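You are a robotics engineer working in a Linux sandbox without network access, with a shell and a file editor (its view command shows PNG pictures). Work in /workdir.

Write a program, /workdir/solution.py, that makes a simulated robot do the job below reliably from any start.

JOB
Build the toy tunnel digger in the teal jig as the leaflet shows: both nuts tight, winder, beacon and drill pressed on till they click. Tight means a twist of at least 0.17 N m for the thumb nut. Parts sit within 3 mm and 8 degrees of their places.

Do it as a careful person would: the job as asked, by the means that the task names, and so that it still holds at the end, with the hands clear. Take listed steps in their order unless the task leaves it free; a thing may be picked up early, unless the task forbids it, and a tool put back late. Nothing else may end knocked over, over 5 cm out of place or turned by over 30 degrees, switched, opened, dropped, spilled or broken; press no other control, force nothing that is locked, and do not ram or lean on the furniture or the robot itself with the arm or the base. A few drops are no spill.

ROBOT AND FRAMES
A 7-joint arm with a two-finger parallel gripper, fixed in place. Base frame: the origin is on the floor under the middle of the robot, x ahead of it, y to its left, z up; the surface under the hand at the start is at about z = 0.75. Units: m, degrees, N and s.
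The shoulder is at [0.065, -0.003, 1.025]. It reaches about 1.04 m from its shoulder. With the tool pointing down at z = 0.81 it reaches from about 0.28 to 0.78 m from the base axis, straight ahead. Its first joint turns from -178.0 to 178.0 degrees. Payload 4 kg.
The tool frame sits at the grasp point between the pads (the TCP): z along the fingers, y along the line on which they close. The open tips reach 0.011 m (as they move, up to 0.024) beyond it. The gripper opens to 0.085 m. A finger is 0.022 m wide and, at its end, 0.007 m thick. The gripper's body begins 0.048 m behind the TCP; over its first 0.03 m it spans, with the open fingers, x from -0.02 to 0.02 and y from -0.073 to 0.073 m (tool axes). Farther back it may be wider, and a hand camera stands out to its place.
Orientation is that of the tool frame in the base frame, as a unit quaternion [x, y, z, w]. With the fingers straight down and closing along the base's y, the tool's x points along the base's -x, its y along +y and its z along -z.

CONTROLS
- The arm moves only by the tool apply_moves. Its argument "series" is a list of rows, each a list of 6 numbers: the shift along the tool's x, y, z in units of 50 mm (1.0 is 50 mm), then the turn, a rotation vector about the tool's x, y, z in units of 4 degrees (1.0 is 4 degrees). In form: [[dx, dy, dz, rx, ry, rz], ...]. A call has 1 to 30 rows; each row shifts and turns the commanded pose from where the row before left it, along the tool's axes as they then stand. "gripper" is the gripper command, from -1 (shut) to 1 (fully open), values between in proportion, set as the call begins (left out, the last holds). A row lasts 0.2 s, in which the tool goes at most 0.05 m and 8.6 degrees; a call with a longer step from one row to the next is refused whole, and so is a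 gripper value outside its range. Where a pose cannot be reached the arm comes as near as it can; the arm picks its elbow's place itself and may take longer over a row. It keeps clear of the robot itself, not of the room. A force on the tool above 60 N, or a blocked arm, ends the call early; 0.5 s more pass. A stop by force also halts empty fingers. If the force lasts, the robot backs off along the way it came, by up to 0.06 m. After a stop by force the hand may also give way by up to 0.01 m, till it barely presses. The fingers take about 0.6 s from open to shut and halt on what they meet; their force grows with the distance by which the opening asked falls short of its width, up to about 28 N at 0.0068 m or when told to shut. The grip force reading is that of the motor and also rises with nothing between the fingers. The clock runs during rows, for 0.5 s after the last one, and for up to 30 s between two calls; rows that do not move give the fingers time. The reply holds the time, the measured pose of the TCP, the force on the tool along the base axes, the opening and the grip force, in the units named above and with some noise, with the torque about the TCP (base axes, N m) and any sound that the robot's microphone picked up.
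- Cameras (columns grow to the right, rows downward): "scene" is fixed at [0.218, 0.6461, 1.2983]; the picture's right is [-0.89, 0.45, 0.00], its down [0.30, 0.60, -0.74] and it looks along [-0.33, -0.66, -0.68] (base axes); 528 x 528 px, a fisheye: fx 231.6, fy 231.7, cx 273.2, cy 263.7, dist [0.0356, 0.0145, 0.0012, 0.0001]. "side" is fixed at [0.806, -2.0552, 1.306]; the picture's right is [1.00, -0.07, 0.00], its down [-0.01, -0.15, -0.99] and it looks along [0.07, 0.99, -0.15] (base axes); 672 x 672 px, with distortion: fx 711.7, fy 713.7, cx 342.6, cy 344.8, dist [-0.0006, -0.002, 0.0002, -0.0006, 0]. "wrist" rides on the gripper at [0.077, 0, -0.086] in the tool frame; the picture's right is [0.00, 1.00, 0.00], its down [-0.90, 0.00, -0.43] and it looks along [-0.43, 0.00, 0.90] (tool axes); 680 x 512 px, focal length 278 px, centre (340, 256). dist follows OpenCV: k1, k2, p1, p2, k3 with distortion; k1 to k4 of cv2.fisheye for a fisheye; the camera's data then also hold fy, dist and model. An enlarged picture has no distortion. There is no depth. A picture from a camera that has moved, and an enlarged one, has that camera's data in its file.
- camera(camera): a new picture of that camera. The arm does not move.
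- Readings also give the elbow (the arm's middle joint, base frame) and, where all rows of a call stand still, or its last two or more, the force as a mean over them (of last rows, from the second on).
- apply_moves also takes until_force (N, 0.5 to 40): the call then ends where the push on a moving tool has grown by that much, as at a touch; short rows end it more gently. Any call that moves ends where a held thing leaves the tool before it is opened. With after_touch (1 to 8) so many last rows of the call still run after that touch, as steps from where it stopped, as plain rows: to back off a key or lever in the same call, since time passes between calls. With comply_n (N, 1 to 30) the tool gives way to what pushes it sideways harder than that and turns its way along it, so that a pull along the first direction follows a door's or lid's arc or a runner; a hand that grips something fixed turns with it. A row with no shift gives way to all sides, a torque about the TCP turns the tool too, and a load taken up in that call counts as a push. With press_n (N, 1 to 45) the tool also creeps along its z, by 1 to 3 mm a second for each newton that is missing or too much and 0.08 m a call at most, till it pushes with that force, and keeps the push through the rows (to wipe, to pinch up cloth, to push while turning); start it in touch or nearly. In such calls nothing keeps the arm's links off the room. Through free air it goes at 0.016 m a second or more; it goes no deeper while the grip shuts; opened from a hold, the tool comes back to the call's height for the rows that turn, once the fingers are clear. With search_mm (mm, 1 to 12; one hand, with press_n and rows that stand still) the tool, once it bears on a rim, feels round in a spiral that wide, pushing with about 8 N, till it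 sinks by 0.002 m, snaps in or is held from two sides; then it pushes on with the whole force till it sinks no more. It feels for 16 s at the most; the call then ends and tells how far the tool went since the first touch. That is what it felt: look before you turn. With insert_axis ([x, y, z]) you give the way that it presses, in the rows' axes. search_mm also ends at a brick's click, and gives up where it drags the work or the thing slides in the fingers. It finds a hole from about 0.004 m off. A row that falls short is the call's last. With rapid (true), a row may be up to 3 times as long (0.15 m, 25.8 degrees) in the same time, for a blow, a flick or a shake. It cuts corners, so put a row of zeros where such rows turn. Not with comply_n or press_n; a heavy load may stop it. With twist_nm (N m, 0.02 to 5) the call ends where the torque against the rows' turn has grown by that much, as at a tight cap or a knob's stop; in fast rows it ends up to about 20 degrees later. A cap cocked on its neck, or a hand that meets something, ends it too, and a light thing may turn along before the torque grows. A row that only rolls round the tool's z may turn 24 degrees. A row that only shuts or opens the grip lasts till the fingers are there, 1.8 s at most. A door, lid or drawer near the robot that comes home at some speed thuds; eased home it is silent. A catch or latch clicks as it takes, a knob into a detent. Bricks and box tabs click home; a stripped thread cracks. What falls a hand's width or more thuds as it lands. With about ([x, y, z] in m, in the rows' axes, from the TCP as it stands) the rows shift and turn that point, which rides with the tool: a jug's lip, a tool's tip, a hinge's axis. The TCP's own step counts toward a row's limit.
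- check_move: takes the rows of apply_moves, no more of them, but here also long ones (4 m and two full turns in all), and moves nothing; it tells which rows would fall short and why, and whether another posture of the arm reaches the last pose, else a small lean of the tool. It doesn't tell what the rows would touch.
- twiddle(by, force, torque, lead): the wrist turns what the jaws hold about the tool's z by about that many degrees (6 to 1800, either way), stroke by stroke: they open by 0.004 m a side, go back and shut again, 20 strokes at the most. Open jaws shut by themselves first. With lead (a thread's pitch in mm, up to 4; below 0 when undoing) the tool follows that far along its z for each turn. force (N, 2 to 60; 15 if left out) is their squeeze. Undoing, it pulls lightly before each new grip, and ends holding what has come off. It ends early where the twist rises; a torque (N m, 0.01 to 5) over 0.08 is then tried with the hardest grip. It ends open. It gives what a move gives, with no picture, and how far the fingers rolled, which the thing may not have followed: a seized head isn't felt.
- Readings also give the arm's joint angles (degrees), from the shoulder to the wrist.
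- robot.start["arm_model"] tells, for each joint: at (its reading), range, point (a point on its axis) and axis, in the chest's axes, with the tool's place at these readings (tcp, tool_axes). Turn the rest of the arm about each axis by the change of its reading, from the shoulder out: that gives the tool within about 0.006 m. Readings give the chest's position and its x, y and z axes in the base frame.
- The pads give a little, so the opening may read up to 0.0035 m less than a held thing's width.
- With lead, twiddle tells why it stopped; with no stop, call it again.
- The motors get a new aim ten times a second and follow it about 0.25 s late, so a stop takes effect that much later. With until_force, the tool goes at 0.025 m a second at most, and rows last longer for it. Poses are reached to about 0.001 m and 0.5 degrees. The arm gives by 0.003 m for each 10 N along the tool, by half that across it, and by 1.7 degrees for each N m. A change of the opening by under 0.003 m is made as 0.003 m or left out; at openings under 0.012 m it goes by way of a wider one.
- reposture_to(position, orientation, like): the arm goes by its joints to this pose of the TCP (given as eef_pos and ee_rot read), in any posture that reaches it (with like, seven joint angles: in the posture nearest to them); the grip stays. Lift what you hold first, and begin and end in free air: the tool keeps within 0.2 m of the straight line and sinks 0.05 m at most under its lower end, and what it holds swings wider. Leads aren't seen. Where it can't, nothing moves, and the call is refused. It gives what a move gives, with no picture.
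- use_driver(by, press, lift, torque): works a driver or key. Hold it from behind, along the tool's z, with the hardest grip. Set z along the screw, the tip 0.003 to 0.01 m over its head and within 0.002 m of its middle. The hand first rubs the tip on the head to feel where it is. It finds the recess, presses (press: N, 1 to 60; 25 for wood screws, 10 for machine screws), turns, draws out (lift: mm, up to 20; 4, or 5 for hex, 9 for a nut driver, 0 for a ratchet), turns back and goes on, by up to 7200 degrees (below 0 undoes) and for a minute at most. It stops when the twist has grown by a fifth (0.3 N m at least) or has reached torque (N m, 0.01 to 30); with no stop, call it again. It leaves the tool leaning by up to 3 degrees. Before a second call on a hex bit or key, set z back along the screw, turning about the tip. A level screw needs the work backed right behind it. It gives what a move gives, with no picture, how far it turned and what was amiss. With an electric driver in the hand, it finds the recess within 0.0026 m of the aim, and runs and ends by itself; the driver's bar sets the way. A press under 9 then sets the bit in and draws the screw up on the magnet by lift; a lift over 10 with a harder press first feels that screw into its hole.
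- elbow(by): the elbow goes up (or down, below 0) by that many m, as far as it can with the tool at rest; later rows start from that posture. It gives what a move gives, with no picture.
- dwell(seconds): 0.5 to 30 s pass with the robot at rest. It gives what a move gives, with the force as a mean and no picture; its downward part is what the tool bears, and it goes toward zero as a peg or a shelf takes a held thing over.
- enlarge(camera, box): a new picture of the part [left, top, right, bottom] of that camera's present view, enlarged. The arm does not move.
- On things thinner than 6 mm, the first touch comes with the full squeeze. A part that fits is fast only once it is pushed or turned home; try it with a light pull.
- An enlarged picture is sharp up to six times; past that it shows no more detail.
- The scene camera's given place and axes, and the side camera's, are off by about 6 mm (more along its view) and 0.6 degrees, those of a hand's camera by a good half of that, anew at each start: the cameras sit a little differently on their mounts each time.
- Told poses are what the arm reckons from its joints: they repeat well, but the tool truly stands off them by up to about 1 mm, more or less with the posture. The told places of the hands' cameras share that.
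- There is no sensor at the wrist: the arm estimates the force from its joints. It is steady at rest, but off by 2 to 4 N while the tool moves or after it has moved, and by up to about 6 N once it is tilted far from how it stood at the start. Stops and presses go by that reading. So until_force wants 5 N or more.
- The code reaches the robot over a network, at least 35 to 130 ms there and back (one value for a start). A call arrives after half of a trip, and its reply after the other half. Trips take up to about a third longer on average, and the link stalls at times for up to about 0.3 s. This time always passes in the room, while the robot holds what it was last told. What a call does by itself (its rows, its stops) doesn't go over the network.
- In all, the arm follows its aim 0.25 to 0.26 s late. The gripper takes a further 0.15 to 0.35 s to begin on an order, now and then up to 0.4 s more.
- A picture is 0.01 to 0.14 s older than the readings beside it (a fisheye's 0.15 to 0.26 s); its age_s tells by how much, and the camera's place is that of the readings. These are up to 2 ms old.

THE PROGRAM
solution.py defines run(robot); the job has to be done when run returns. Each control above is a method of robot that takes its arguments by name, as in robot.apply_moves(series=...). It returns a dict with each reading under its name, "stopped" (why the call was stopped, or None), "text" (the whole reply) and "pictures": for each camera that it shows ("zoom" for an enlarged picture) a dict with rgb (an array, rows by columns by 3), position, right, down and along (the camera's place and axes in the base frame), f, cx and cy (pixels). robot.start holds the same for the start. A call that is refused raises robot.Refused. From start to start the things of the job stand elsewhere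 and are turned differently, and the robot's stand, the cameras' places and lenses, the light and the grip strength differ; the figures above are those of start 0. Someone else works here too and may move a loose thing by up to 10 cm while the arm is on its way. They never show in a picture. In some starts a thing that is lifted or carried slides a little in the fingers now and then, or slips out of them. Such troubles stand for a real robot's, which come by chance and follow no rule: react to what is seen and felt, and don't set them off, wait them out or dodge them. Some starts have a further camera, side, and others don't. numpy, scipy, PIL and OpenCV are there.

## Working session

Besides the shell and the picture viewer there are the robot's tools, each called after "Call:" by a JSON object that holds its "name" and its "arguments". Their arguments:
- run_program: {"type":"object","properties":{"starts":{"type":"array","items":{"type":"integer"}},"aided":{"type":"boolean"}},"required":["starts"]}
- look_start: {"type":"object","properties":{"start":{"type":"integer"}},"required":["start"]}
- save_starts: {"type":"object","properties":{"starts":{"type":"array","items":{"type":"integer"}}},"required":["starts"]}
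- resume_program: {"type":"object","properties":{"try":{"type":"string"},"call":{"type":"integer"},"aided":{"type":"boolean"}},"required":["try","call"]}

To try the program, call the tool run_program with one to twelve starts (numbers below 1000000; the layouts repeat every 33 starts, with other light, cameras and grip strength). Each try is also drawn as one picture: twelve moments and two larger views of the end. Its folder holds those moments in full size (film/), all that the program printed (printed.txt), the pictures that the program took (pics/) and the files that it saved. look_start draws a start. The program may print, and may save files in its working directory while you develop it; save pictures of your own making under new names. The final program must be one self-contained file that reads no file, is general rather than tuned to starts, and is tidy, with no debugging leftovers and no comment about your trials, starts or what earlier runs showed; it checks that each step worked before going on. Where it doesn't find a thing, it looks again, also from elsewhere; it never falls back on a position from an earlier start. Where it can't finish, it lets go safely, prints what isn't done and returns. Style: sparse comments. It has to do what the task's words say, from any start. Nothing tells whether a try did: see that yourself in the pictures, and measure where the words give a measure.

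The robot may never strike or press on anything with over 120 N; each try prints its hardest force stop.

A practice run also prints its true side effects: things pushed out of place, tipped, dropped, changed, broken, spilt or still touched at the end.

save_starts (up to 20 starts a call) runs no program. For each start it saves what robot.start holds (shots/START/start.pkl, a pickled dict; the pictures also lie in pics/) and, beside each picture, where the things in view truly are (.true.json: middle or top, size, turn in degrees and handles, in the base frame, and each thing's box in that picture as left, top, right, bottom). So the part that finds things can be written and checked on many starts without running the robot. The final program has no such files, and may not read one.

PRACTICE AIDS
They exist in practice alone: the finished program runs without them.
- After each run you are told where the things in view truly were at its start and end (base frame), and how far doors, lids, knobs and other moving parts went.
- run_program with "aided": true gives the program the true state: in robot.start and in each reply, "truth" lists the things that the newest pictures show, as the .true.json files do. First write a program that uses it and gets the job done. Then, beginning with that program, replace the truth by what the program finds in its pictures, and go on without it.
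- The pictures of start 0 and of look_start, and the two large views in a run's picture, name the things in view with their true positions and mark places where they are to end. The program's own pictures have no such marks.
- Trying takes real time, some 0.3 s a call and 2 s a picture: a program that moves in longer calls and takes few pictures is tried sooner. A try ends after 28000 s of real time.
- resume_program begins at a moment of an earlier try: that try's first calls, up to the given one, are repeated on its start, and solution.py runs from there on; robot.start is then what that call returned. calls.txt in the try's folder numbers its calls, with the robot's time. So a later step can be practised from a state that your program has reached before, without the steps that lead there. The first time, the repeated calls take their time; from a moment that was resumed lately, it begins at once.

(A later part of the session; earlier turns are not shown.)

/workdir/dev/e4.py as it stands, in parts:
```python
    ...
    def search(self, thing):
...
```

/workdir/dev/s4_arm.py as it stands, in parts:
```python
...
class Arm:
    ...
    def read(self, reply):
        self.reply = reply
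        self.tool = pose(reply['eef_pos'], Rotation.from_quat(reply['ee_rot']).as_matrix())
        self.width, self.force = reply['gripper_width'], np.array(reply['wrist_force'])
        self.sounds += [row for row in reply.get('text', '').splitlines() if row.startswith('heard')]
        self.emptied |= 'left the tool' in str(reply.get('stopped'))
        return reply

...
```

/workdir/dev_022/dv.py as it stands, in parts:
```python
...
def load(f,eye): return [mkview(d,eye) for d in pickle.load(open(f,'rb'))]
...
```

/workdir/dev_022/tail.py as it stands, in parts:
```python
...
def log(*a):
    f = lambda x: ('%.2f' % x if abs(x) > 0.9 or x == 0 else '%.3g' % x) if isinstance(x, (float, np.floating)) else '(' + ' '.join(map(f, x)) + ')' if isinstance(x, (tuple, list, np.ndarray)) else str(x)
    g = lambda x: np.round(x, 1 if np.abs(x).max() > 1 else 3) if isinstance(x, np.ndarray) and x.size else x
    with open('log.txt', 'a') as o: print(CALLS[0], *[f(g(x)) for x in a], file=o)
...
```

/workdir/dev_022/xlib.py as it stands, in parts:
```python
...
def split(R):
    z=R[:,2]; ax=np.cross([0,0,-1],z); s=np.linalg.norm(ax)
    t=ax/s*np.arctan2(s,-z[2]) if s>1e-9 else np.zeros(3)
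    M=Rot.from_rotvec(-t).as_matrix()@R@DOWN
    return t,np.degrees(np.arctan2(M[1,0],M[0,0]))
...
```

```bash
cd /workdir; for s in 17 25 29 30 5 21 24 18; do echo "--- $s"; awk '/step 10/{f=1} /step 12/{f=0} f' runs/024_start$s/log.txt | grep -E "hold|peg|insert|groped|placed|support|toy" | cut -c1-150; done
```

```text
--- 17
424 toy shell 0.719 0.719 185 (0.458 -0.016 0.00) 0.067
424 hold 0.676 (0.872 -0.027 -0.001) 0.9 | 0.595 (0.00 0.00 1.50) 1.10 | 0.531 (0.1 0.00 1.40) 1.00 | w 4.80 
424 peg 0.327 76 (-3.20 0.00 -0.00)
426 toy shell 0.701 0.701 245 (-0.469 0.032 -0.00) -0.0431
426 hold 0.68 (0.065 0.073 -0.001) 0.00 | 0.591 (0.002 -0.1 0.564) -0.3 | 0.548 (-0.9 -0.1 1.60) 0.3 | w 4.80 
426 peg 0.272 76 (-2.20 -1.50 0.00)
430 insert (0.2 0.8 11.60) force (-0.9 -0.1 1.20) ()
432   groped (2.10 -1.70 6.00) force (-0.3 0.5 1.60) ()
435 toy shell 0.795 0.796 167 (-0.188 -0.437 0.00) 0.252
435 hold 0.656 (0.081 0.137 -0.004) -0.3 | 0.574 (0.026 0.111 0.88) -0.9 | 0.517 (-0.6 0.2 1.30) -0.2 | w 4.80 
435 peg 0.352 76 (-3.00 -0.6 0.00)
437 toy shell 0.698 0.695 250 (-0.804 0.093 -0.00) -0.0836
437 hold 0.734 (0.064 0.001 -0.001) 0.1 | 0.675 (0.002 0.167 0.083) 0.1 | 0.572 (0.123 -0.167 -0.084) 0.1 | w 4.80 
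437 peg 0.301 76 (-1.50 -2.10 0.00)
441 insert (-0.9 0.2 12.10) force (-0.3 1.10 1.90) ()
442   groped (3.40 0.8 1.00) force (-2.00 -0.7 3.20) ()
448 toy shell 0.91 0.92 117 (0.00 -0.227 0.00) 0.0656
448 placed winder 0.22 0.758 190 (3.30 1.40 0.00) 0.15 free 0.752 (3.20 1.40 0.6) (0.075 -0.617 0.194)
471 toy shell 0.722 0.722 221 (0.772 -0.527 0.00) 0.0666
471 hold 0.823 (-0.208 0.272 0.007) -1.40 | 0.734 (0.03 0.235 -0.001) -2.10 | 0.673 (-6.80 0.2 4.10) 10.30 | w 24.00 
471 support shell 0.721 222 (0.002 0.002 0.00) 0.00133 tilt 0.256 posture (0.6 68.10 -103.20 0.2)
474 insert (0.458 0.237 0.94) force (-0.1 0.4 4.40) ()
478 toy shell 0.718 0.719 283 (0.219 -0.107 0.00) -0.0179
478 placed seat 0.78 0.78 109 (0.38 0.04 0.009) -0.0347 free 0.793 (0.72 0.074 0.129) (0.106 -0.721 -0.129)
--- 25
460 toy shell 0.785 0.777 133 (0.18 0.21 0.00) 0.402
460 hold 0.406 (0.17 0.259 0.036) 1.00 | 0.417 (-0.5 0.2 2.20) 1.80 | 0.331 (-4.30 0.6 6.50) 3.90 | w 5.30 SLID
460 peg 0.19 48 (-2.00 1.70 -0.00)
462 toy shell 0.745 0.744 186 (-0.557 -0.031 -0.00) -0.369
462 hold 0.69 (0.226 -0.114 0.038) -0.3 | 0.584 (-0.3 -0.2 1.70) -0.8 | 0.524 (-0.8 -0.2 2.20) -0.5 | w 5.30 
462 peg 0.211 76 (-2.30 -0.8 0.00)
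466 insert (-0.3 0.2 10.20) force (-0.8 0.8 1.90) ()
468   groped (1.80 -1.80 3.60) force (-1.50 0.5 0.8) ()
474 toy shell 0.828 0.827 97 (0.00 -1.10 0.00) 0.404
474 placed winder 0.712 0.712 178 (1.60 0.5 0.00) 0.562 free 0.704 (1.40 0.6 1.20) (0.09 -0.687 0.518)
487 toy shell 0.739 0.74 229 (0.028 -0.333 0.00) -0.0971
487 hold 0.804 (-0.335 -0.061 -0.003) 0.1 | 0.705 (0.001 -0.04 -0.227) -0.4 | 0.62 (-6.70 -0.2 3.60) 12.70 | w 23.90 
487 support shell 0.738 230 (0.00 0.001 0.00) 0.000111 tilt 0.162 posture (0.6 72.40 -98.10 0.2)
490 insert (-0.323 0.775 -0.472) force (0.2 -0.00 5.60) ()
494 toy shell 0.692 0.694 288 (0.109 -0.143 0.00) 0.0945
494 placed seat 0.777 0.776 109 (0.181 0.706 -0.027) -0.0356 free 0.798 (0.204 0.654 -0.546) (-0.241 -0.99 0.043)
--- 29
417 toy shell 0.667 0.666 167 (0.635 -0.017 0.00) 0.111
417 hold 0.671 (0.679 -0.129 0.003) 0.4 | 0.611 (0.005 0.188 0.866) 0.8 | 0.544 (0.461 0.204 0.371) 0.4 | w 4.70 
417 peg 0.347 76 (-3.50 -0.00 0.00)
419 toy shell 0.696 0.697 253 (-0.483 0.507 0.00) -0.0174
419 hold 0.693 (-0.595 0.201 0.003) -0.2 | 0.42 (-0.00 0.2 -1.40) 0.1 | 0.589 (-1.30 0.7 0.4) 0.6 | w 4.70 
419 peg 0.318 76 (-2.20 -1.50 0.00)
423 insert (-0.3 0.1 11.20) force (-0.7 1.50 -0.1) ()
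424   groped (3.20 -0.9 0.3) force (-0.5 1.70 1.00) ()
430 toy shell 0.88 0.877 116 (0.00 -1.00 0.00) 0.208
430 placed winder 0.726 0.771 190 (1.80 0.6 0.00) -0.0788 free 0.772 (1.90 0.6 0.9) (0.092 -0.646 -0.148)
440 toy shell 0.765 0.765 225 (-0.34 -0.114 0.00) -0.00742
440 hold 0.38 (1.70 0.2 0.00) -1.20 | 0.366 (0.7 0.00 5.70) -5.70 | 0.242 (-10.50 0.1 2.20) 6.00 | w 24.00 
440 support shell 0.789 222 (-0.006 -0.003 0.00) -0.00462 tilt 0.115 posture (0.7 85.40 90.60 0.00)
443 insert (-0.4 0.3 1.30) force (-0.6 1.40 0.7) ()
447 toy shell 0.711 0.715 325 (-0.117 -0.187 0.00) -0.171
447 placed seat 0.406 0.405 136 (0.087 0.596 -0.021) 0.134 free 0.323 (-1.60 1.10 2.90) (1.30 -0.3 -0.2)
--- 30
432 toy shell 0.732 0.728 181 (0.392 0.292 0.00) 0.199
432 hold 0.625 (-0.735 0.038 -0.003) -0.3 | 0.567 (0.009 0.042 0.94) -2.20 | 0.526 (-2.20 0.00 2.10) 0.3 | w 4.80 
432 peg 0.372 76 (-3.00 0.4 0.00)
434 toy shell 0.747 0.747 241 (-0.94 -0.186 -0.00) -0.0819
434 hold 0.646 (0.019 -0.202 0.002) -0.00 | 0.561 (-0.002 -0.13 0.067) -0.00 | 0.524 (-1.10 -0.2 0.7) 1.10 | w 4.80 
434 peg 0.374 76 (-2.10 -1.50 0.00)
438 insert (0.7 0.3 13.00) force (0.5 1.80 0.7) ()
439   groped (3.10 0.1 2.00) force (-0.4 0.8 1.30) ()
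445 toy shell 0.91 0.91 112 (0.003 -0.537 0.00) 0.359
445 placed winder 0.376 0.785 190 (3.10 1.10 0.00) -0.629 free 0.782 (2.90 1.10 0.7) (-0.137 -0.569 -0.616)
458 toy shell 0.773 0.774 220 (0.736 -0.458 0.00) -0.115
458 hold 0.891 (-0.465 0.171 -0.009) 0.7 | 0.464 (1.40 -0.2 7.20) -11.50 | 0.65 (-7.30 0.1 3.40) 14.70 | w 24.40 
458 support shell 0.773 220 (0.004 -0.003 0.00) -0.000853 tilt 0.115 posture (0.6 66.40 -94.00 0.00)
461 insert (-0.00 0.00 5.10) force (-0.4 1.80 3.10) ()
462   groped (-1.50 -0.6 -0.8) force (1.80 1.30 4.30) ()
466 toy shell 0.775 0.775 268 (-0.96 -0.182 0.00) -0.129
466 placed seat 0.79 0.788 111 (-0.626 -0.443 -0.013) -0.223 free 0.797 (0.119 -0.531 -0.23) (-0.3 -2.50 -0.2)
--- 5
426 toy shell 0.756 0.756 173 (0.797 0.033 0.00) 0.112
426 hold 0.494 (-0.557 -0.614 -0.001) -0.8 | 0.604 (0.00 -0.4 -1.00) -2.20 | 0.528 (-2.00 -0.8 0.00) -0.00 | w 4.70 SLID
426 peg 0.171 76 (-3.10 -0.2 0.00)
428 toy shell 0.739 0.741 243 (-0.848 0.458 0.00) -0.0223
428 hold 0.664 (0.016 0.019 -0.002) 0.1 | 0.575 (0.00 0.1 -1.00) 1.00 | 0.547 (-1.70 -0.00 0.7) 2.30 | w 4.70 
428 peg 0.146 76 (-1.60 -0.4 0.00)
432 insert (-0.1 0.6 3.10) force (1.30 -0.2 2.20) ()
438 toy shell 0.895 0.889 107 (-0.001 -0.354 0.00) -0.113
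438 placed winder 0.741 0.741 190 (-0.93 0.434 0.023) -0.537 free 0.736 (-1.30 0.4 1.10) (0.044 -0.772 -0.539)
449 toy shell 0.81 0.81 226 (-0.054 -0.229 0.00) -0.0786
449 hold 0.646 (-0.288 -0.498 0.003) -0.5 | 0.56 (-0.044 -0.457 -0.197) -0.7 | 0.515 (-0.483 -0.658 0.268) -0.4 | w 23.90 
449 support shell 0.811 227 (-0.001 0.002 0.00) 0.00214 tilt 0.344 posture (0.6 65.90 87.10 0.1)
452 insert (-0.2 0.4 5.50) force (-0.1 -0.9 3.30) ()
453   groped (1.50 -2.20 -0.6) force (0.197 -0.641 1.00) ()
457 toy shell 0.691 0.704 330 (0.5 -1.60 0.00) -0.8
457 placed seat 0.479 0.48 132 (0.078 -0.469 0.005) 0.98 free 0.418 (-1.00 -0.9 2.00) (-1.00 -0.9 1.30)
--- 21
482 toy shell 0.718 0.718 182 (0.125 0.382 0.00) 0.204
482 hold 0.65 (0.222 -0.324 0.002) 0.3 | 0.572 (-0.006 -0.24 0.347) 0.4 | 0.453 (-3.10 -0.6 -1.00) 6.30 | w 4.80 
482 peg 0.195 76 (-2.60 0.3 0.00)
484 toy shell 0.72 0.722 225 (-0.057 0.184 -0.00) -0.0948
484 hold 0.641 (-0.221 0.308 -0.001) 0.1 | 0.545 (-0.008 0.072 -0.203) -0.1 | 0.492 (-1.40 0.6 1.90) 0.5 | w 4.80 
484 peg 0.186 76 (-2.70 -0.9 0.00)
488 insert (0.3 0.4 1.60) force (1.50 -0.9 3.60) ()
494 toy shell 0.91 0.91 111 (-0.00 0.14 0.00) 0.0754
494 placed winder 0.726 0.727 216 (-0.035 -0.076 0.013) -0.211 free 0.731 (-0.214 -0.058 0.595) (0.095 -0.425 -0.182)
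506 toy shell 0.807 0.807 202 (0.139 -0.211 0.00) -0.0689
506 hold 0.844 (0.447 0.206 0.016) -1.50 | 0.751 (0.089 0.205 0.443) -1.30 | 0.62 (-7.50 0.5 5.00) 12.70 | w 24.40 
506 support shell 0.807 202 (0.003 -0.00 0.00) -0.000105 tilt 0.413 posture (0.7 84.20 -91.10 0.3)
509 insert (0.1 0.7 5.50) force (2.90 0.9 -0.7) ()
511   groped (-2.40 -0.2 4.90) force (3.60 -1.20 -2.60) ()
515 toy shell 0.704 0.638 215 (-1.40 0.4 0.00) 0.94
515 hold 0.881 (-0.141 -0.079 -0.002) -0.3 | 0.779 (0.025 -0.082 -0.092) -0.6 | 0.578 (3.50 0.4 6.30) -31.70 | w 24.00 
515 support shell 0.699 214 (-0.007 0.00 0.00) 0.00753 tilt 1.44 posture (0.7 84.30 -92.40 1.40)
518 insert (-0.012 0.436 0.555) force (1.40 -1.70 3.70) ()
522 toy shell 0.701 0.704 284 (0.225 0.022 0.00) 0.00965
522 placed seat 0.764 0.764 113 (-0.028 0.276 0.008) -0.406 free 0.772 (0.225 0.318 0.041) (0.164 -0.637 -0.52)
--- 24
405 toy shell 0.781 0.768 166 (0.591 0.107 0.00) 0.135
405 hold 0.631 (-0.36 0.691 -0.00) 0.00 | 0.558 (-0.009 0.481 -0.075) -0.4 | 0.363 (-1.20 0.8 -1.40) -0.2 | w 4.90 
405 peg 0.333 76 (-2.80 -1.40 -0.00)
407 toy shell 0.75 0.75 221 (-0.52 0.277 0.00) -0.027
407 hold 0.636 (-0.599 -0.012 -0.001) 0.00 | 0.55 (0.01 -0.019 -0.33) -0.7 | 0.499 (-0.91 -0.111 0.267) 0.3 | w 4.90 
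407 peg 0.25 76 (-1.30 -2.70 0.00)
411 insert (0.1 0.6 2.00) force (-0.1 1.10 1.90) ()
418 toy shell 0.91 0.91 110 (0.00 0.04 0.00) -0.218
418 placed winder 0.762 0.756 192 (-0.368 -0.174 0.021) 1.02 free 0.764 (-0.666 -0.233 0.99) (-0.149 -0.815 0.92)
428 toy shell 0.767 0.767 223 (-0.017 -0.172 0.00) -0.0583
428 hold 0.648 (-0.255 0.621 0.008) -0.6 | 0.57 (-0.065 0.528 -0.169) -0.8 | 0.292 (-1.50 1.50 6.80) -23.20 | w 23.90 
428 support shell 0.77 224 (-0.006 -0.006 0.00) -0.0108 tilt 0.00 posture (0.6 68.90 76.40 0.00)
431 insert (-0.123 -0.14 0.052) force (1.30 -0.9 4.10) ()
435 toy shell 0.72 0.717 324 (-0.161 -0.184 0.00) -0.168
435 placed seat 0.43 0.43 128 (-0.579 0.048 0.003) -0.426 free 0.422 (-0.527 0.041 -0.005) (-0.045 -0.137 -0.414)
--- 18
552 toy shell 0.758 0.758 139 (0.04 0.445 0.00) -0.0381
552 hold 0.418 (-0.239 -0.287 -0.049) -0.1 | 0.366 (-0.186 -0.294 0.861) -2.10 | 0.282 (-2.70 -0.1 3.70) 0.5 | w 5.10 
552 peg 0.661 62 (-2.30 -0.5 -0.00)
555 insert (-0.3 -0.2 12.70) force (-0.14 -0.284 0.1) ()
556   groped (4.80 0.1 1.70) force (-1.90 0.3 0.2) ()
562 toy shell 0.856 0.863 100 (0.00 -0.029 0.00) 0.23
562 placed winder 0.438 0.768 204 (3.80 -0.1 0.00) 0.571 free 0.765 (3.70 -0.1 1.20) (0.2 -1.10 0.8)
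575 toy shell 0.722 0.717 201 (-0.38 0.97 0.00) 0.0739
575 hold 0.643 (-1.80 -0.6 -0.00) 0.3 | 0.26 (1.00 -0.1 8.30) -14.90 | 0.655 (-7.20 -0.7 3.10) 10.40 | w 24.20 SLID
575 support shell 0.721 201 (-0.003 -0.00 0.00) 6.12e-05 tilt 0.344 posture (0.7 86.20 -98.10 0.3)
579 insert (-0.3 0.3 4.90) force (-1.10 0.8 0.2) ()
580   groped (-3.00 1.50 -1.10) force (-1.20 0.6 -0.7) ()
584 toy shell 0.663 0.663 293 (-0.855 0.717 0.00) 0.241
584 placed seat 0.774 0.773 112 (-0.307 0.629 0.016) 0.194 free 0.791 (0.554 0.605 0.032) (-0.2 -2.80 0.3)
```

```bash
cd /workdir/dev; cat t4.py; python - <<'E'
import cv2,numpy as np
ims=[]
for s,c in ((17,424),(17,426),(30,432),(18,552),(27,None),(24,407)):
    import glob,pickle
    d=f'/workdir/runs/024_start{s}/'
    if c is None:
        c=[int(l.split()[0]) for l in open(d+'log.txt') if ' peg ' in l][-1]
    im=cv2.imread(d+f'v{c:04d}.jpg'); ims.append(cv2.resize(im,(680,512)))
cv2.imwrite('/workdir/pics/m.png',np.vstack([np.hstack(ims[:3]),np.hstack(ims[3:])]))
E
```

```text
from dv import *
exec(open('tail.py').read().split('def run(')[0].replace("with open('log.txt', 'a') as o: print(CALLS[0], *[f(g(x)) for x in a], file=o)","print(*[f(g(x)) for x in a])"))
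import dv
dv.log=log; dv.extra=extra; dv.shot=lambda *a:None
class R: start=dict(eef_pos=[.3,.3,1],ee_rot=[0,1,0,0],gripper_width=.05,wrist_force=[0,0,0])
def world(f):
    w=Builder(R()); s=pickle.load(open(f,'rb')); s=s.get('state',s); restore(w,s); w.arm.tool=s['tool']; return w
if __name__=='__main__':
    w=world('../runs/016_start8/state16.pkl'); d=[t for t in w.things if t.name=='drill'][0]
    goal=w.site(d,w.named('shaft').pose@STEPS[16].place,0.04*w.jig.pose[:3,0]); src=w.site(d,d.pose)
    for i,g in enumerate(d.kind.grips):
        print(i,src.strains[i],src.stance(i).cost,goal.strains[i],goal.stance(i).cost, clearance(hand_shape(g.width+.014),g.tool,[(d.shape,np.eye(4))]))
```

View /workdir/pics/m.png

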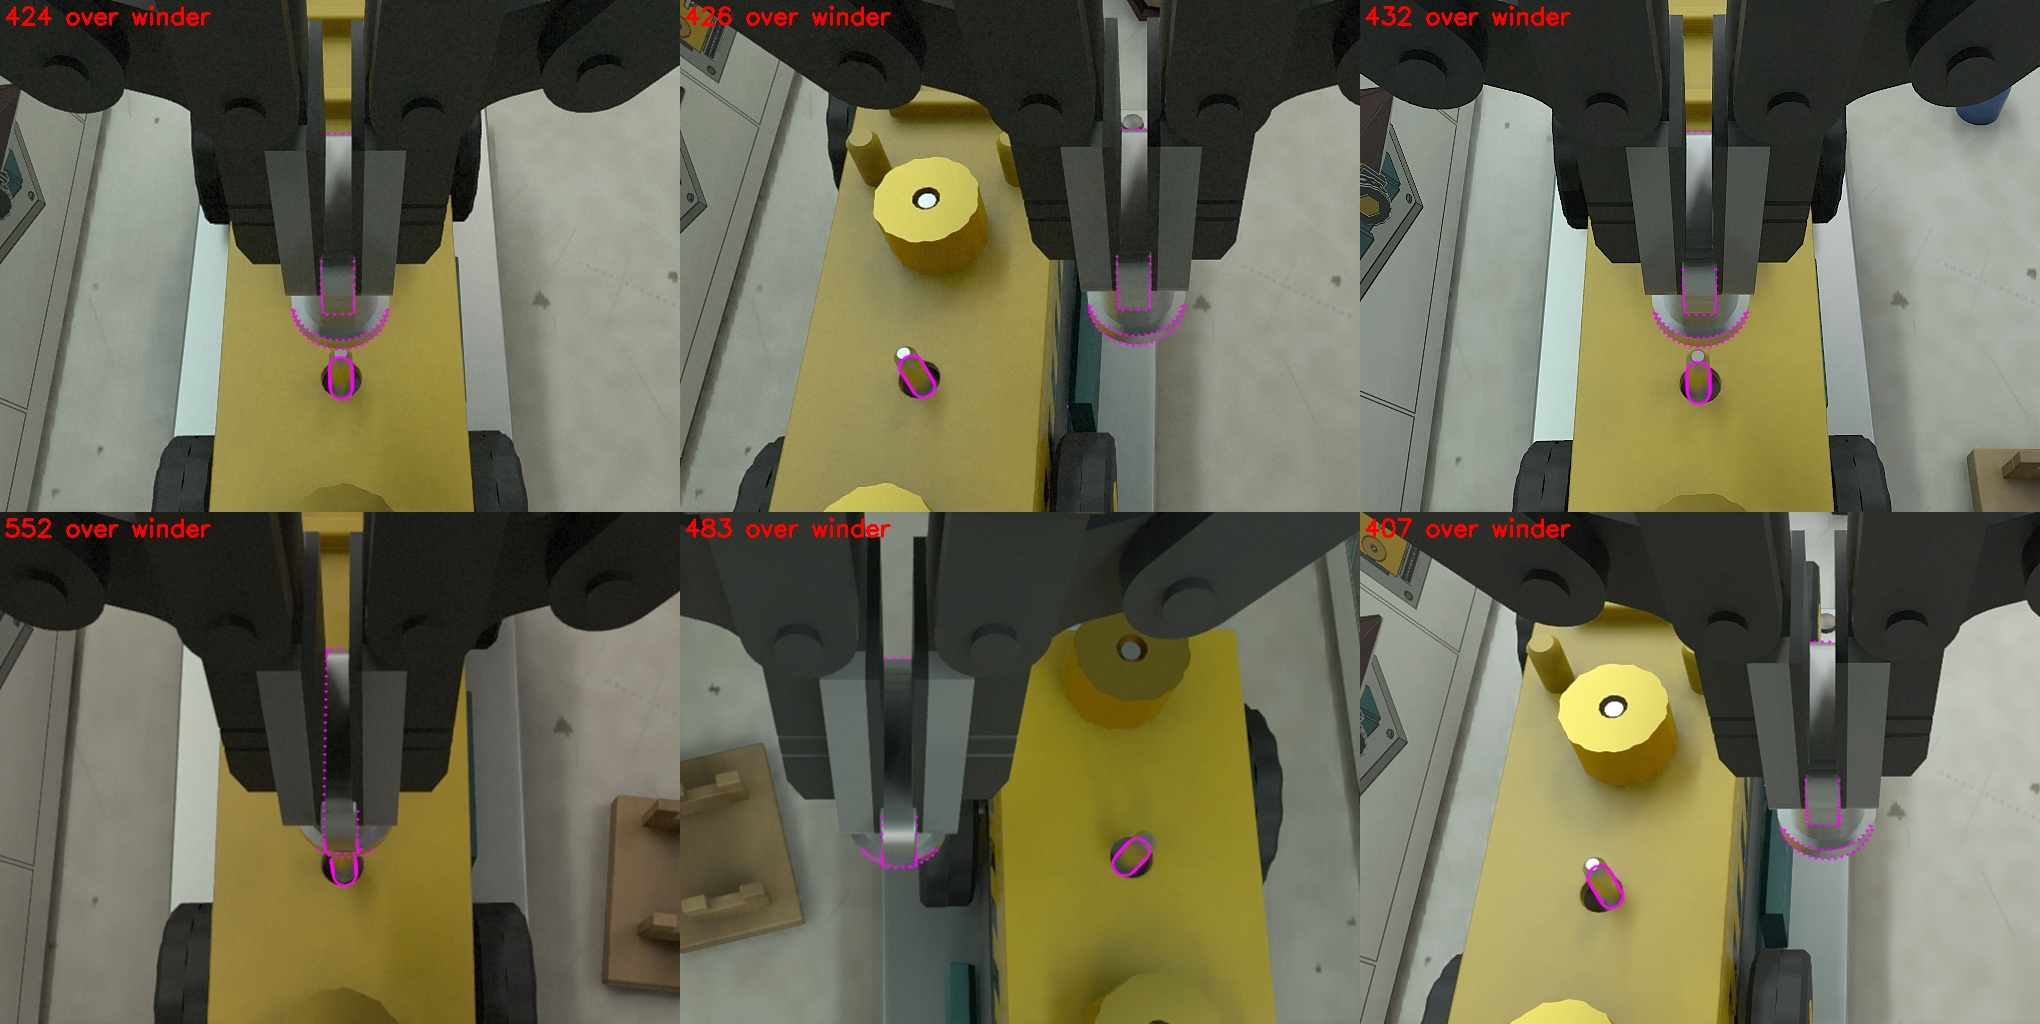

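```bash
cd /workdir/dev; awk '/step 9/{f=1} /step 10/{f=0} f' ../runs/024_start18/log.txt | cut -c1-200 | tail -n +31; sed -n '396,420p' ../runs/024_start18/replies.txt | python -c "
import sys,re
for l in sys.stdin:
    print(l[:60].split('} {')[0], *re.findall(r\"'(?:eef_pos|ee_rot|joint angles|wrist_force)': (\[[^\]]*\])\",l)[:4], *re.findall(r\"'out of reach[^']*': '([^']*)'\",l))
"; python - <<'E'
import json,glob,numpy as np
for s in range(33):
    L=[]
    for f in glob.glob(f'/workdir/shots/{s}/pics/*.true.json'):
        j=json.load(open(f)); L+=j if isinstance(j,list) else j.get('things',[])
    if s==0: print(L[0])
E
cat dv.py
```

```text
377 TROUBLE the arm was stopped on its way
377 plan nut 3.56 0.3 0.212 1.05 True tilt 12.00 roll -4.77
380 inspect nut (0.78) 147 moved (0.054 -0.005 0.00) 2.22e-09
387 toy shell 0.721 0.717 232 (1.20 -0.2 0.00) 0.235
387 hold 0.726 (-0.834 -0.553 -0.183) 1.00 | 0.555 (-1.40 -0.2 8.20) -15.80 | 0.532 (0.2 -0.4 7.20) -18.60 | w 24.20 
387 peg 0.00 0 (-0.00 -3.40 -0.00)
389 toy shell 0.837 0.837 318 (-0.254 0.252 0.00) -0.0672
389 hold 0.604 (-0.233 -0.363 -0.041) 0.3 | 0.542 (-0.048 -0.1 0.095) -0.5 | 0.462 (-0.1 -0.1 7.90) -17.20 | w 24.20 
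389 peg 0.531 70 (0.224 0.802 0.00)
393 insert (-0.1 0.6 13.20) force (-0.7 1.30 -0.7) ()
394   grope 
395   groped (-0.9 -5.90 8.70) force (0.9 2.40 -0.4) ()
399 toy shell 0.331 0.881 246 (-0.6 -2.30 -0.00) 1.62
399 placed nut 0.718 0.715 150 (0.127 -0.742 0.005) -4.51e-10 free 0.718 (0.074 -0.671 0.205) (0.091 0.254 0.00)
401 glide stopped None (0.00714 0.653) (63.80 74.60 -0.3 2.70 -0.3 102.50 72.80) ()
405 stroke 0 5.92 h 6.18 at (-0.7 -0.5 -6.20) w 25.00 F (1.10 0.9 -0.6) (0.08 0.12 0.02) ()
411 stroke 1 6.69 h 6.16 at (-0.6 -0.2 -6.20) w 24.20 F (0.6 1.30 -0.3) (-0.12 -0.05 -0.19) ()
421 MISSED NUT 3 0.0359
424 toy shell 0.819 0.819 194 (0.647 0.205 0.00) -0.06
424 placed nut 0.762 0.76 153 (0.722 -0.95 0.02) -2.86e-10 free 0.776 (0.477 -0.9 0.448) (0.461 0.16 0.00)
440 MISSED NUT 6 0.0359
443 toy shell 0.816 0.817 190 (0.256 0.284 0.00) -0.241
443 placed nut 0.785 0.785 153 (0.662 -0.95 0.018) -3.31e-10 free 0.794 (0.463 -0.93 0.338) (0.256 0.188 0.00)
459 MISSED NUT 9 0.0359
462 toy shell 0.821 0.819 190 (0.241 0.024 0.00) 0.0201
462 placed nut 0.768 0.768 153 (0.651 -0.94 0.017) -1.7e-10 free 0.773 (0.484 -0.892 0.323) (0.415 0.075 0.00)
484 MISSED NUT 13 0.0355
487 toy shell 0.797 0.798 190 (-0.68 0.475 0.00) -0.454
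487 placed nut 0.755 0.755 153 (0.64 -0.844 0.033) -5.38e-10 free 0.77 (0.157 -0.91 0.888) (0.034 0.19 0.00)
515 MISSED NUT 18 0.0355
518 toy shell 0.859 0.85 188 (-0.194 0.325 0.00) -0.479
518 placed nut 0.767 0.767 120 (0.629 -0.839 0.014) -2.01e-10 free 0.767 (0.079 -1.00 0.882) (-0.312 0.335 0.00)
524 stroke 19 11.21 h 0.134 at (-0.495 -0.324 -0.051) w 23.80 F (-0.6 -0.1 -0.1) (-0.3 -0.06 -0.41) ()
530 stroke 20 24.90 h 0.0647 at (0.636 -0.311 0.049) w 24.20 F (-3.30 0.7 -0.3) (-0.46 -0.12 -0.3) ()
536 stroke 21 33.58 h 0.00 at (-0.289 0.173 -0.651) w 24.20 F (0.2 2.10 -1.10) (-0.3 0.01 0.05) ()
539 toy shell 0.774 0.777 331 (0.4 1.00 0.00) -0.91
539 placed nut 0.768 0.766 120 (0.7 -1.00 0.00) -9.25e-10 free 0.78 (0.1 -0.7 1.20) (0.261 0.04 0.00)
396 apply_moves {'series': 2 [0.3701, 0.6432, 0.8733] [0.924, 0.37, 0.09, -0.028] [3.0, 0.8, -0.1] [71.6, 57.9, 15.5, 46.0, -9.3, 67.3, -17.9]
397 apply_moves {'series': 1, 'gripper': -0.2752941176470588 [0.369, 0.6437, 0.8733] [0.925, 0.37, 0.087, -0.032] [1.0, 1.3, -1.4] [71.3, 57.9, 15.2, 46.0, -9.6, 67.4, -17.7]
398 apply_moves {'series': 5 [0.3698, 0.6433, 0.9134] [0.924, 0.37, 0.088, -0.032] [-0.6, -0.2, -1.4] [70.9, 56.4, 15.2, 41.6, -9.1, 73.1, -18.0]
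399 enlarge {'camera': 'wrist', 'box': [264, 203, 431, 328]}
400 apply_moves {'series': 1, 'gripper': -0.1529411764705883 [0.3697, 0.6432, 0.9133] [0.925, 0.369, 0.087, -0.031] [-0.7, -0.2, -1.4] [70.9, 56.4, 15.2, 41.7, -9.1, 73.1, -18.0]
401 apply_moves {'series': 15 [0.3714, 0.6417, 0.8962] [0.369, 0.929, 0.002, -0.005] [-0.7, 1.0, -0.6] [63.8, 74.6, -0.3, 2.7, -0.3, 102.5, 72.8] row 13 (row 13: joint 4 at its end (1 is at the shoulder); short by 0.006 m and 0.0 degrees)
402 apply_moves {'series': 5 [0.371, 0.6431, 0.8948] [0.367, 0.93, 0.003, 0.003] [-0.2, 1.0, -2.2] [64.2, 75.4, 1.1, 1.1, -0.7, 103.2, 72.9] row 3 (row 3: joint 4 at its end (1 is at the shoulder); short by 0.006 m and 0.0 degrees)
403 apply_moves {'series': 3 [0.3744, 0.647, 0.8735] [0.367, 0.93, 0.002, 0.002] [0.4, 2.2, -0.3] [64.1, 76.7, 5.6, 1.9, -5.4, 101.2, 73.1]
404 apply_moves {'series': 1, 'gripper': -1.0 [0.3744, 0.647, 0.8735] [0.366, 0.93, 0.003, 0.0] [-0.2, 0.6, -1.6] [64.1, 76.6, 5.8, 1.9, -5.7, 101.2, 73.1]
405 apply_moves {'series': 13, 'twist_nm': 0.25 [0.3744, 0.6468, 0.8733] [0.415, 0.91, 0.002, 0.0] [1.1, 0.9, -0.6] [64.1, 76.2, 5.8, 3.0, -5.7, 100.6, 67.1]
406 apply_moves {'series': 1, 'gripper': -0.1529411764705883 [0.3744, 0.6468, 0.8733] [0.415, 0.91, 0.002, 0.0] [1.1, 0.8, -0.6] [64.1, 76.2, 5.8, 2.9, -5.7, 100.6, 67.1]
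407 apply_moves {'series': 1 [0.3738, 0.6459, 0.8816] [0.415, 0.91, 0.004, 0.001] [-0.3, 0.9, -0.6] [64.0, 76.3, 5.8, 1.3, -5.7, 102.1, 67.0]
408 apply_moves {'series': 1 [0.3738, 0.6459, 0.8817] [0.368, 0.93, 0.004, 0.001] [0.0, 1.7, -2.1] [64.0, 76.2, 5.7, 1.5, -5.6, 102.0, 72.9]
409 apply_moves {'series': 3 [0.3742, 0.6468, 0.8736] [0.368, 0.93, 0.002, 0.001] [0.4, 0.5, -1.2] [64.2, 76.5, 10.6, 2.0, -10.3, 101.3, 72.9]
410 apply_moves {'series': 1, 'gripper': -1.0 [0.3743, 0.6468, 0.8733] [0.368, 0.93, 0.002, 0.001] [0.5, 1.1, -1.6] [64.3, 76.1, 10.5, 3.0, -10.3, 100.7, 73.1]
411 apply_moves {'series': 13, 'twist_nm': 0.25 [0.3745, 0.647, 0.8733] [0.421, 0.907, 0.002, 0.002] [0.6, 1.3, -0.3] [64.4, 76.4, 13.4, 2.3, -13.0, 101.1, 66.4]
412 apply_moves {'series': 1, 'gripper': -0.1529411764705883 [0.3745, 0.647, 0.8734] [0.421, 0.907, 0.002, 0.002] [-0.3, 1.1, -0.3] [64.3, 76.4, 13.4, 2.3, -13.0, 101.1, 66.5]
413 apply_moves {'series': 1 [0.374, 0.6458, 0.8821] [0.421, 0.907, 0.004, 0.003] [0.1, 0.4, -0.9] [64.2, 76.2, 13.4, 1.1, -13.0, 102.3, 66.3]
414 apply_moves {'series': 1 [0.3735, 0.6458, 0.882] [0.369, 0.929, 0.004, 0.002] [0.9, 0.2, -1.4] [64.4, 75.7, 14.6, 2.2, -14.3, 101.7, 73.0]
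415 apply_moves {'series': 3 [0.3738, 0.6476, 0.8736] [0.369, 0.929, 0.002, 0.001] [0.0, 0.9, -0.9] [64.4, 76.6, 23.6, 1.6, -23.5, 101.7, 73.0]
416 apply_moves {'series': 1, 'gripper': -1.0 [0.374, 0.6477, 0.8736] [0.369, 0.929, 0.002, 0.001] [0.3, 0.8, -1.5] [64.4, 76.6, 23.6, 1.6, -23.4, 101.7, 73.0]
417 apply_moves {'series': 13, 'twist_nm': 0.25 [0.3758, 0.6457, 0.8728] [0.928, -0.371, 0.001, 0.0] [3.4, -0.7, -1.0] [65.5, 76.5, 83.1, 1.6, -82.6, 103.2, -107.4]
418 apply_moves {'series': 1, 'gripper': -0.1529411764705883 [0.374, 0.6474, 0.8742] [0.93, -0.367, 0.001, -0.003] [1.2, 1.7, -2.0] [65.7, 76.5, 83.0, 1.6, -82.5, 103.1, -107.1]
419 apply_moves {'series': 1 [0.3736, 0.6464, 0.8823] [0.93, -0.367, 0.001, -0.003] [0.2, 1.3, -0.7] [65.7, 75.8, 82.9, 1.7, -82.4, 103.6, -107.0]
420 apply_moves {'series': 13 [0.3737, 0.6468, 0.8826] [0.367, 0.93, 0.004, -0.001] [0.7, 0.5, -1.2] [66.3, 76.5, 123.7, 2.2, -123.5, 104.2, 72.5]
{'name': 'black chassis', 'centre': [0.268, 0.834, 0.784], 'size': [0.19, 0.056, 0.069], 'yaw': -171.0, 'tilt': 0, 'foot_top_z': [0.75, 0.819], 'box': [646, 169, 680, 270]}
import pickle,glob,os,sys,time
for _f in sorted(glob.glob('/workdir/dev/s[1-9]_*.py')): exec(compile(open(_f).read(),_f,'exec'))
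np.set_printoptions(precision=4,suppress=True,linewidth=160)
class Eye: 
    def __init__(s,m=None,white=(255,255,255)): s.mount=TOLD_MOUNT.copy() if m is None else m; s.white=np.array(white,'f4')
def mkview(d,eye):
    v=View.__new__(View); v.tool,v.f,v.centre,v.width=d['tool'],d['f'],d['centre'],d['width']; v.rgb=d['rgb'].astype('f4'); v.size=np.array(v.rgb.shape[1::-1]); v.cache={}; v.eye=eye; return v
def load(f,eye): return [mkview(d,eye) for d in pickle.load(open(f,'rb'))]
def draw(view,items,gamma=0.7,others=()):
    im=(255*(view.rgb/255)**gamma).astype('u1').copy()
    for i,(shape,T) in enumerate(items):
        pts,px,n=view.edges(shape,T,[o for j,o in enumerate(items) if j!=i]+list(others),most=5000)
        for p,q in zip(px,n):
            t=np.array([q[1],-q[0]])*1.0
            cv2.line(im,tuple(np.round((p-t)*16).astype(int)),tuple(np.round((p+t)*16).astype(int)),(255,0,255),1,cv2.LINE_AA,4)
    return im
def sheet(ims,cols,path='/workdir/pics/m.png',flip=True,scale=1):
    ims=[i[::-1,::-1] if flip else i for i in ims]
    while len(ims)%cols: ims.append(ims[0]*0)
    W=np.vstack([np.hstack(ims[i:i+cols]) for i in range(0,len(ims),cols)])
    if scale!=1: W=cv2.resize(W,None,fx=scale,fy=scale,interpolation=cv2.INTER_AREA)
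    cv2.imwrite(path,W[...,::-1])
```

```bash
cd /workdir/dev; awk '/step 7/{f=1} /step 11/{f=0} f' ../runs/024_start27/log.txt | cut -c1-190 | grep -v " toy \| stroke "; python - <<'E'
import glob,re,numpy as np
J={}
for f in sorted(glob.glob('/workdir/runs/0[12]*/log.txt')):
    s=int(f.split('start')[1].split('/')[0])%33
    m=re.search(r"jig \((\S+) (\S+) \S+\) (\S+) \(",open(f).read())
    if m: J[s]=[float(x) for x in m.groups()]
for s in sorted(J):
    x,y,a=J[s]; u=np.array([np.cos(np.radians(a)),np.sin(np.radians(a))])
    print(s,'%.2f %.2f %4.0f'%(x,y,a),*['%.3f'%np.linalg.norm(np.array([x-.06,y])+k*u) for k in (0,-.082)],end=' | ')
E
```

```text
194 === step 7 shell clock 349.90 real 582.01
194 plan shell 2.75 0.00 0.568 0.186 True tilt 0.00 roll -56.03
197 inspect shell (0.83 0.01 0.49 0.02) 765 moved (-1.00 0.2 0.00) 0.00103
203 glide stopped stopped in row 4: the held thing left the tool; the commanded pose is now the measured one (0.247 2.10) (15.10 62.00 19.90 35.50 -17.70 84.10 -50.60) ()
203 TROUBLE the shell slipped out
203 DROPPED shell (0.244 0.027 0.127) ()
205 search shell 1 ((0.81 (-0.746 -25.63 0.666)) (0.81 (-0.743 -25.63 0.662)) (0.52 (-0.802 -25.57 0.517)))
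212 study shell 3 0.0404 (0.62 0.62 0.44) (0.00 (0.262 0.00885 0.0203))
212 plan shell 2.36 0.00 0.173 0.186 True tilt 0.00 roll -54.40
215 inspect shell (0.83 0.02 0.49 0.02) 765 moved (-0.459 0.33 0.00) 0.0359
222 hold 0.797 (0.287 0.125 0.018) -0.1 | 0.703 (0.22 0.123 0.119) -0.00 | 0.622 (0.278 0.126 0.078) -0.1 | w 56.00 
224 hold 0.8 (-0.285 0.052 -0.057) 0.2 | 0.697 (-0.197 0.061 -0.299) 0.00 | 0.62 (-0.251 0.06 -0.268) 0.1 | w 56.00 
224 support chassis 0.558 433 (0.01 0.001 0.00) -1.53e-05 tilt 0.229 posture (0.5 57.10 -73.30 0.2)
228 insert (0.047 0.049 0.408) force (-0.6 -2.10 0.2) ()
232 placed shell 0.804 0.778 724 (0.468 0.344 0.279) -0.357 free 0.801 (0.545 0.378 0.647) (0.079 -0.04 -0.355)
232 === step 8 nut clock 413.70 real 656.91
232 plan nut 4.41 0.00 1.51 0.90 True tilt 0.00 roll -89.84
235 inspect nut (0.63) 150 moved (-0.766 0.026 0.00) 2.62e-09
242 hold 0.81 (-0.448 0.399 -0.011) -0.4 | 0.714 (0.014 0.386 -0.815) -0.2 | 0.636 (0.042 0.464 -0.805) -0.3 | w 24.40 
242 peg 0.798 53 (0.105 -0.372 0.00)
245 insert (0.4 -0.4 5.90) force (-1.30 -1.40 -0.4) ()
249 placed nut 0.84 0.836 150 (-0.432 -0.171 0.019) -1.36e-11 free 0.836 (-0.242 -0.197 0.381) (-0.157 -0.1 0.00)
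343 placed nut 0.865 0.864 120 (-0.374 -0.69 0.025) -1.88e-10 free 0.869 (-0.59 -0.609 0.642) (-0.192 -0.303 -0.00)
343 === step 9 nut clock 615.90 real 935.37
343 plan nut 2.87 0.00 0.428 0.439 True tilt 0.00 roll -3.94
346 inspect nut (0.61) 150 moved (-0.517 -0.418 0.00) 2.56e-09
353 hold 0.82 (0.224 -0.292 -0.008) -0.5 | 0.713 (0.06 -0.291 -0.042) 0.1 | 0.648 (0.726 -0.312 -0.823) -0.3 | w 24.10 
353 peg 0.72 52 (-0.143 -0.059 0.00)
356 insert (0.3 0.3 11.90) force (-0.7 -1.20 -1.40) ()
357   grope 
358   groped (-1.40 1.10 12.10) force (0.2 -2.30 -2.00) ()
361 hold 0.81 (-0.485 0.153 -0.015) -0.9 | 0.732 (0.00 0.2 -1.10) -0.3 | 0.509 (0.5 0.2 -1.60) -0.5 | w 23.50 
361 peg 0.769 59 (-0.174 0.104 0.00)
364 insert (0.1 0.1 4.90) force (0.3 -2.00 -0.5) ()
368 placed nut 0.661 0.66 150 (0.03 -0.727 0.026) 4.8e-10 free 0.667 (-0.1 -0.3 1.00) (-0.106 0.533 0.00)
460 placed nut 0.84 0.836 120 (0.103 -0.799 0.012) -4.8e-10 free 0.851 (-0.01 -0.837 0.351) (-0.312 -0.228 0.001)
460 === step 10 winder clock 835.50 real 1221.44
460 plan winder 3.15 0.3 0.355 0.493 True tilt 12.00 roll -62.10
465 inspect winder (0.72 0.24) 182 moved (-0.747 -0.418 -0.00) 0.336
473 hold 0.325 (0.42 0.161 0.09) -0.3 | 0.277 (-0.1 0.159 0.497) 0.1 | 0.319 (-3.20 0.4 -1.20) 5.40 | w 4.80 
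473 peg 0.772 49 (2.30 -0.1 -0.00)
476 insert (0.2 0.2 12.50) force (1.00 -1.60 0.6) ()
477   grope 
478   groped (-0.7 0.2 18.40) force (-0.4 -1.30 -0.4) ()
481 hold 0.397 (0.112 -0.033 0.025) -0.3 | 0.353 (-0.03 -0.041 0.204) -0.3 | 0.213 (-2.30 -0.00 -2.40) 4.60 | w 4.80 
481 peg 0.00 9 (-0.00 -3.40 -0.00)
483 hold 0.572 (-0.117 -0.01 -0.024) -0.2 | 0.504 (0.011 0.039 -0.079) -0.3 | 0.439 (-2.30 0.00 1.90) 1.40 | w 4.80 
483 peg 0.363 76 (1.70 -1.80 0.00)
487 insert (-0.4 0.4 1.70) force (-0.3 -1.80 1.20) ()
488 press 10 (-0.5 1.00 1.60) ()
489 press 16 (-1.60 1.10 0.5) (heard: snap)
493 placed winder 0.692 0.692 178 (-0.516 0.806 0.016) -0.0549 free 0.682 (-0.4 0.9 1.40) (0.2 1.20 -0.1)
0 0.39 0.56  -45 0.651 0.676 | 1 0.40 0.56  -45 0.652 0.676 | 2 0.47 0.41  -45 0.578 0.584 | 3 0.36 0.59  -44 0.660 0.688 | 4 0.63 0.21  -90 0.603 0.636 | 5 0.40 0.48  -45 0.590 0.609 | 6 0.47 0.41  -46 0.579 0.587 | 7 0.43 0.51  -45 0.633 0.650 | 8 0.40 0.49  -45 0.592 0.612 | 9 0.40 0.56  -45 0.653 0.677 | 10 0.61 0.27  -45 0.616 0.594 | 11 0.54 0.34  -45 0.592 0.584 | 12 0.44 0.52  -45 0.642 0.660 | 14 0.54 0.27  -45 0.553 0.537 | 15 0.47 0.48  -45 0.635 0.647 | 16 0.73 0.06  -90 0.671 0.684 | 17 0.33 0.56  -45 0.621 0.653 | 18 0.44 0.59  -45 0.697 0.719 | 19 0.44 0.52  -45 0.642 0.659 | 21 0.50 0.52  -45 0.683 0.694 | 23 0.36 0.52  -45 0.602 0.629 | 24 0.33 0.56  -45 0.619 0.650 | 25 0.67 0.16  -90 0.631 0.657 | 26 0.33 0.48  -45 0.552 0.579 | 27 0.54 0.26  -44 0.549 0.530 | 28 0.33 0.55  -45 0.614 0.646 | 29 0.59 -0.44 -135 0.686 0.698 | 30 0.40 0.49  -45 0.594 0.613 | 32 0.32 0.48  -45 0.547 0.577 | 
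```

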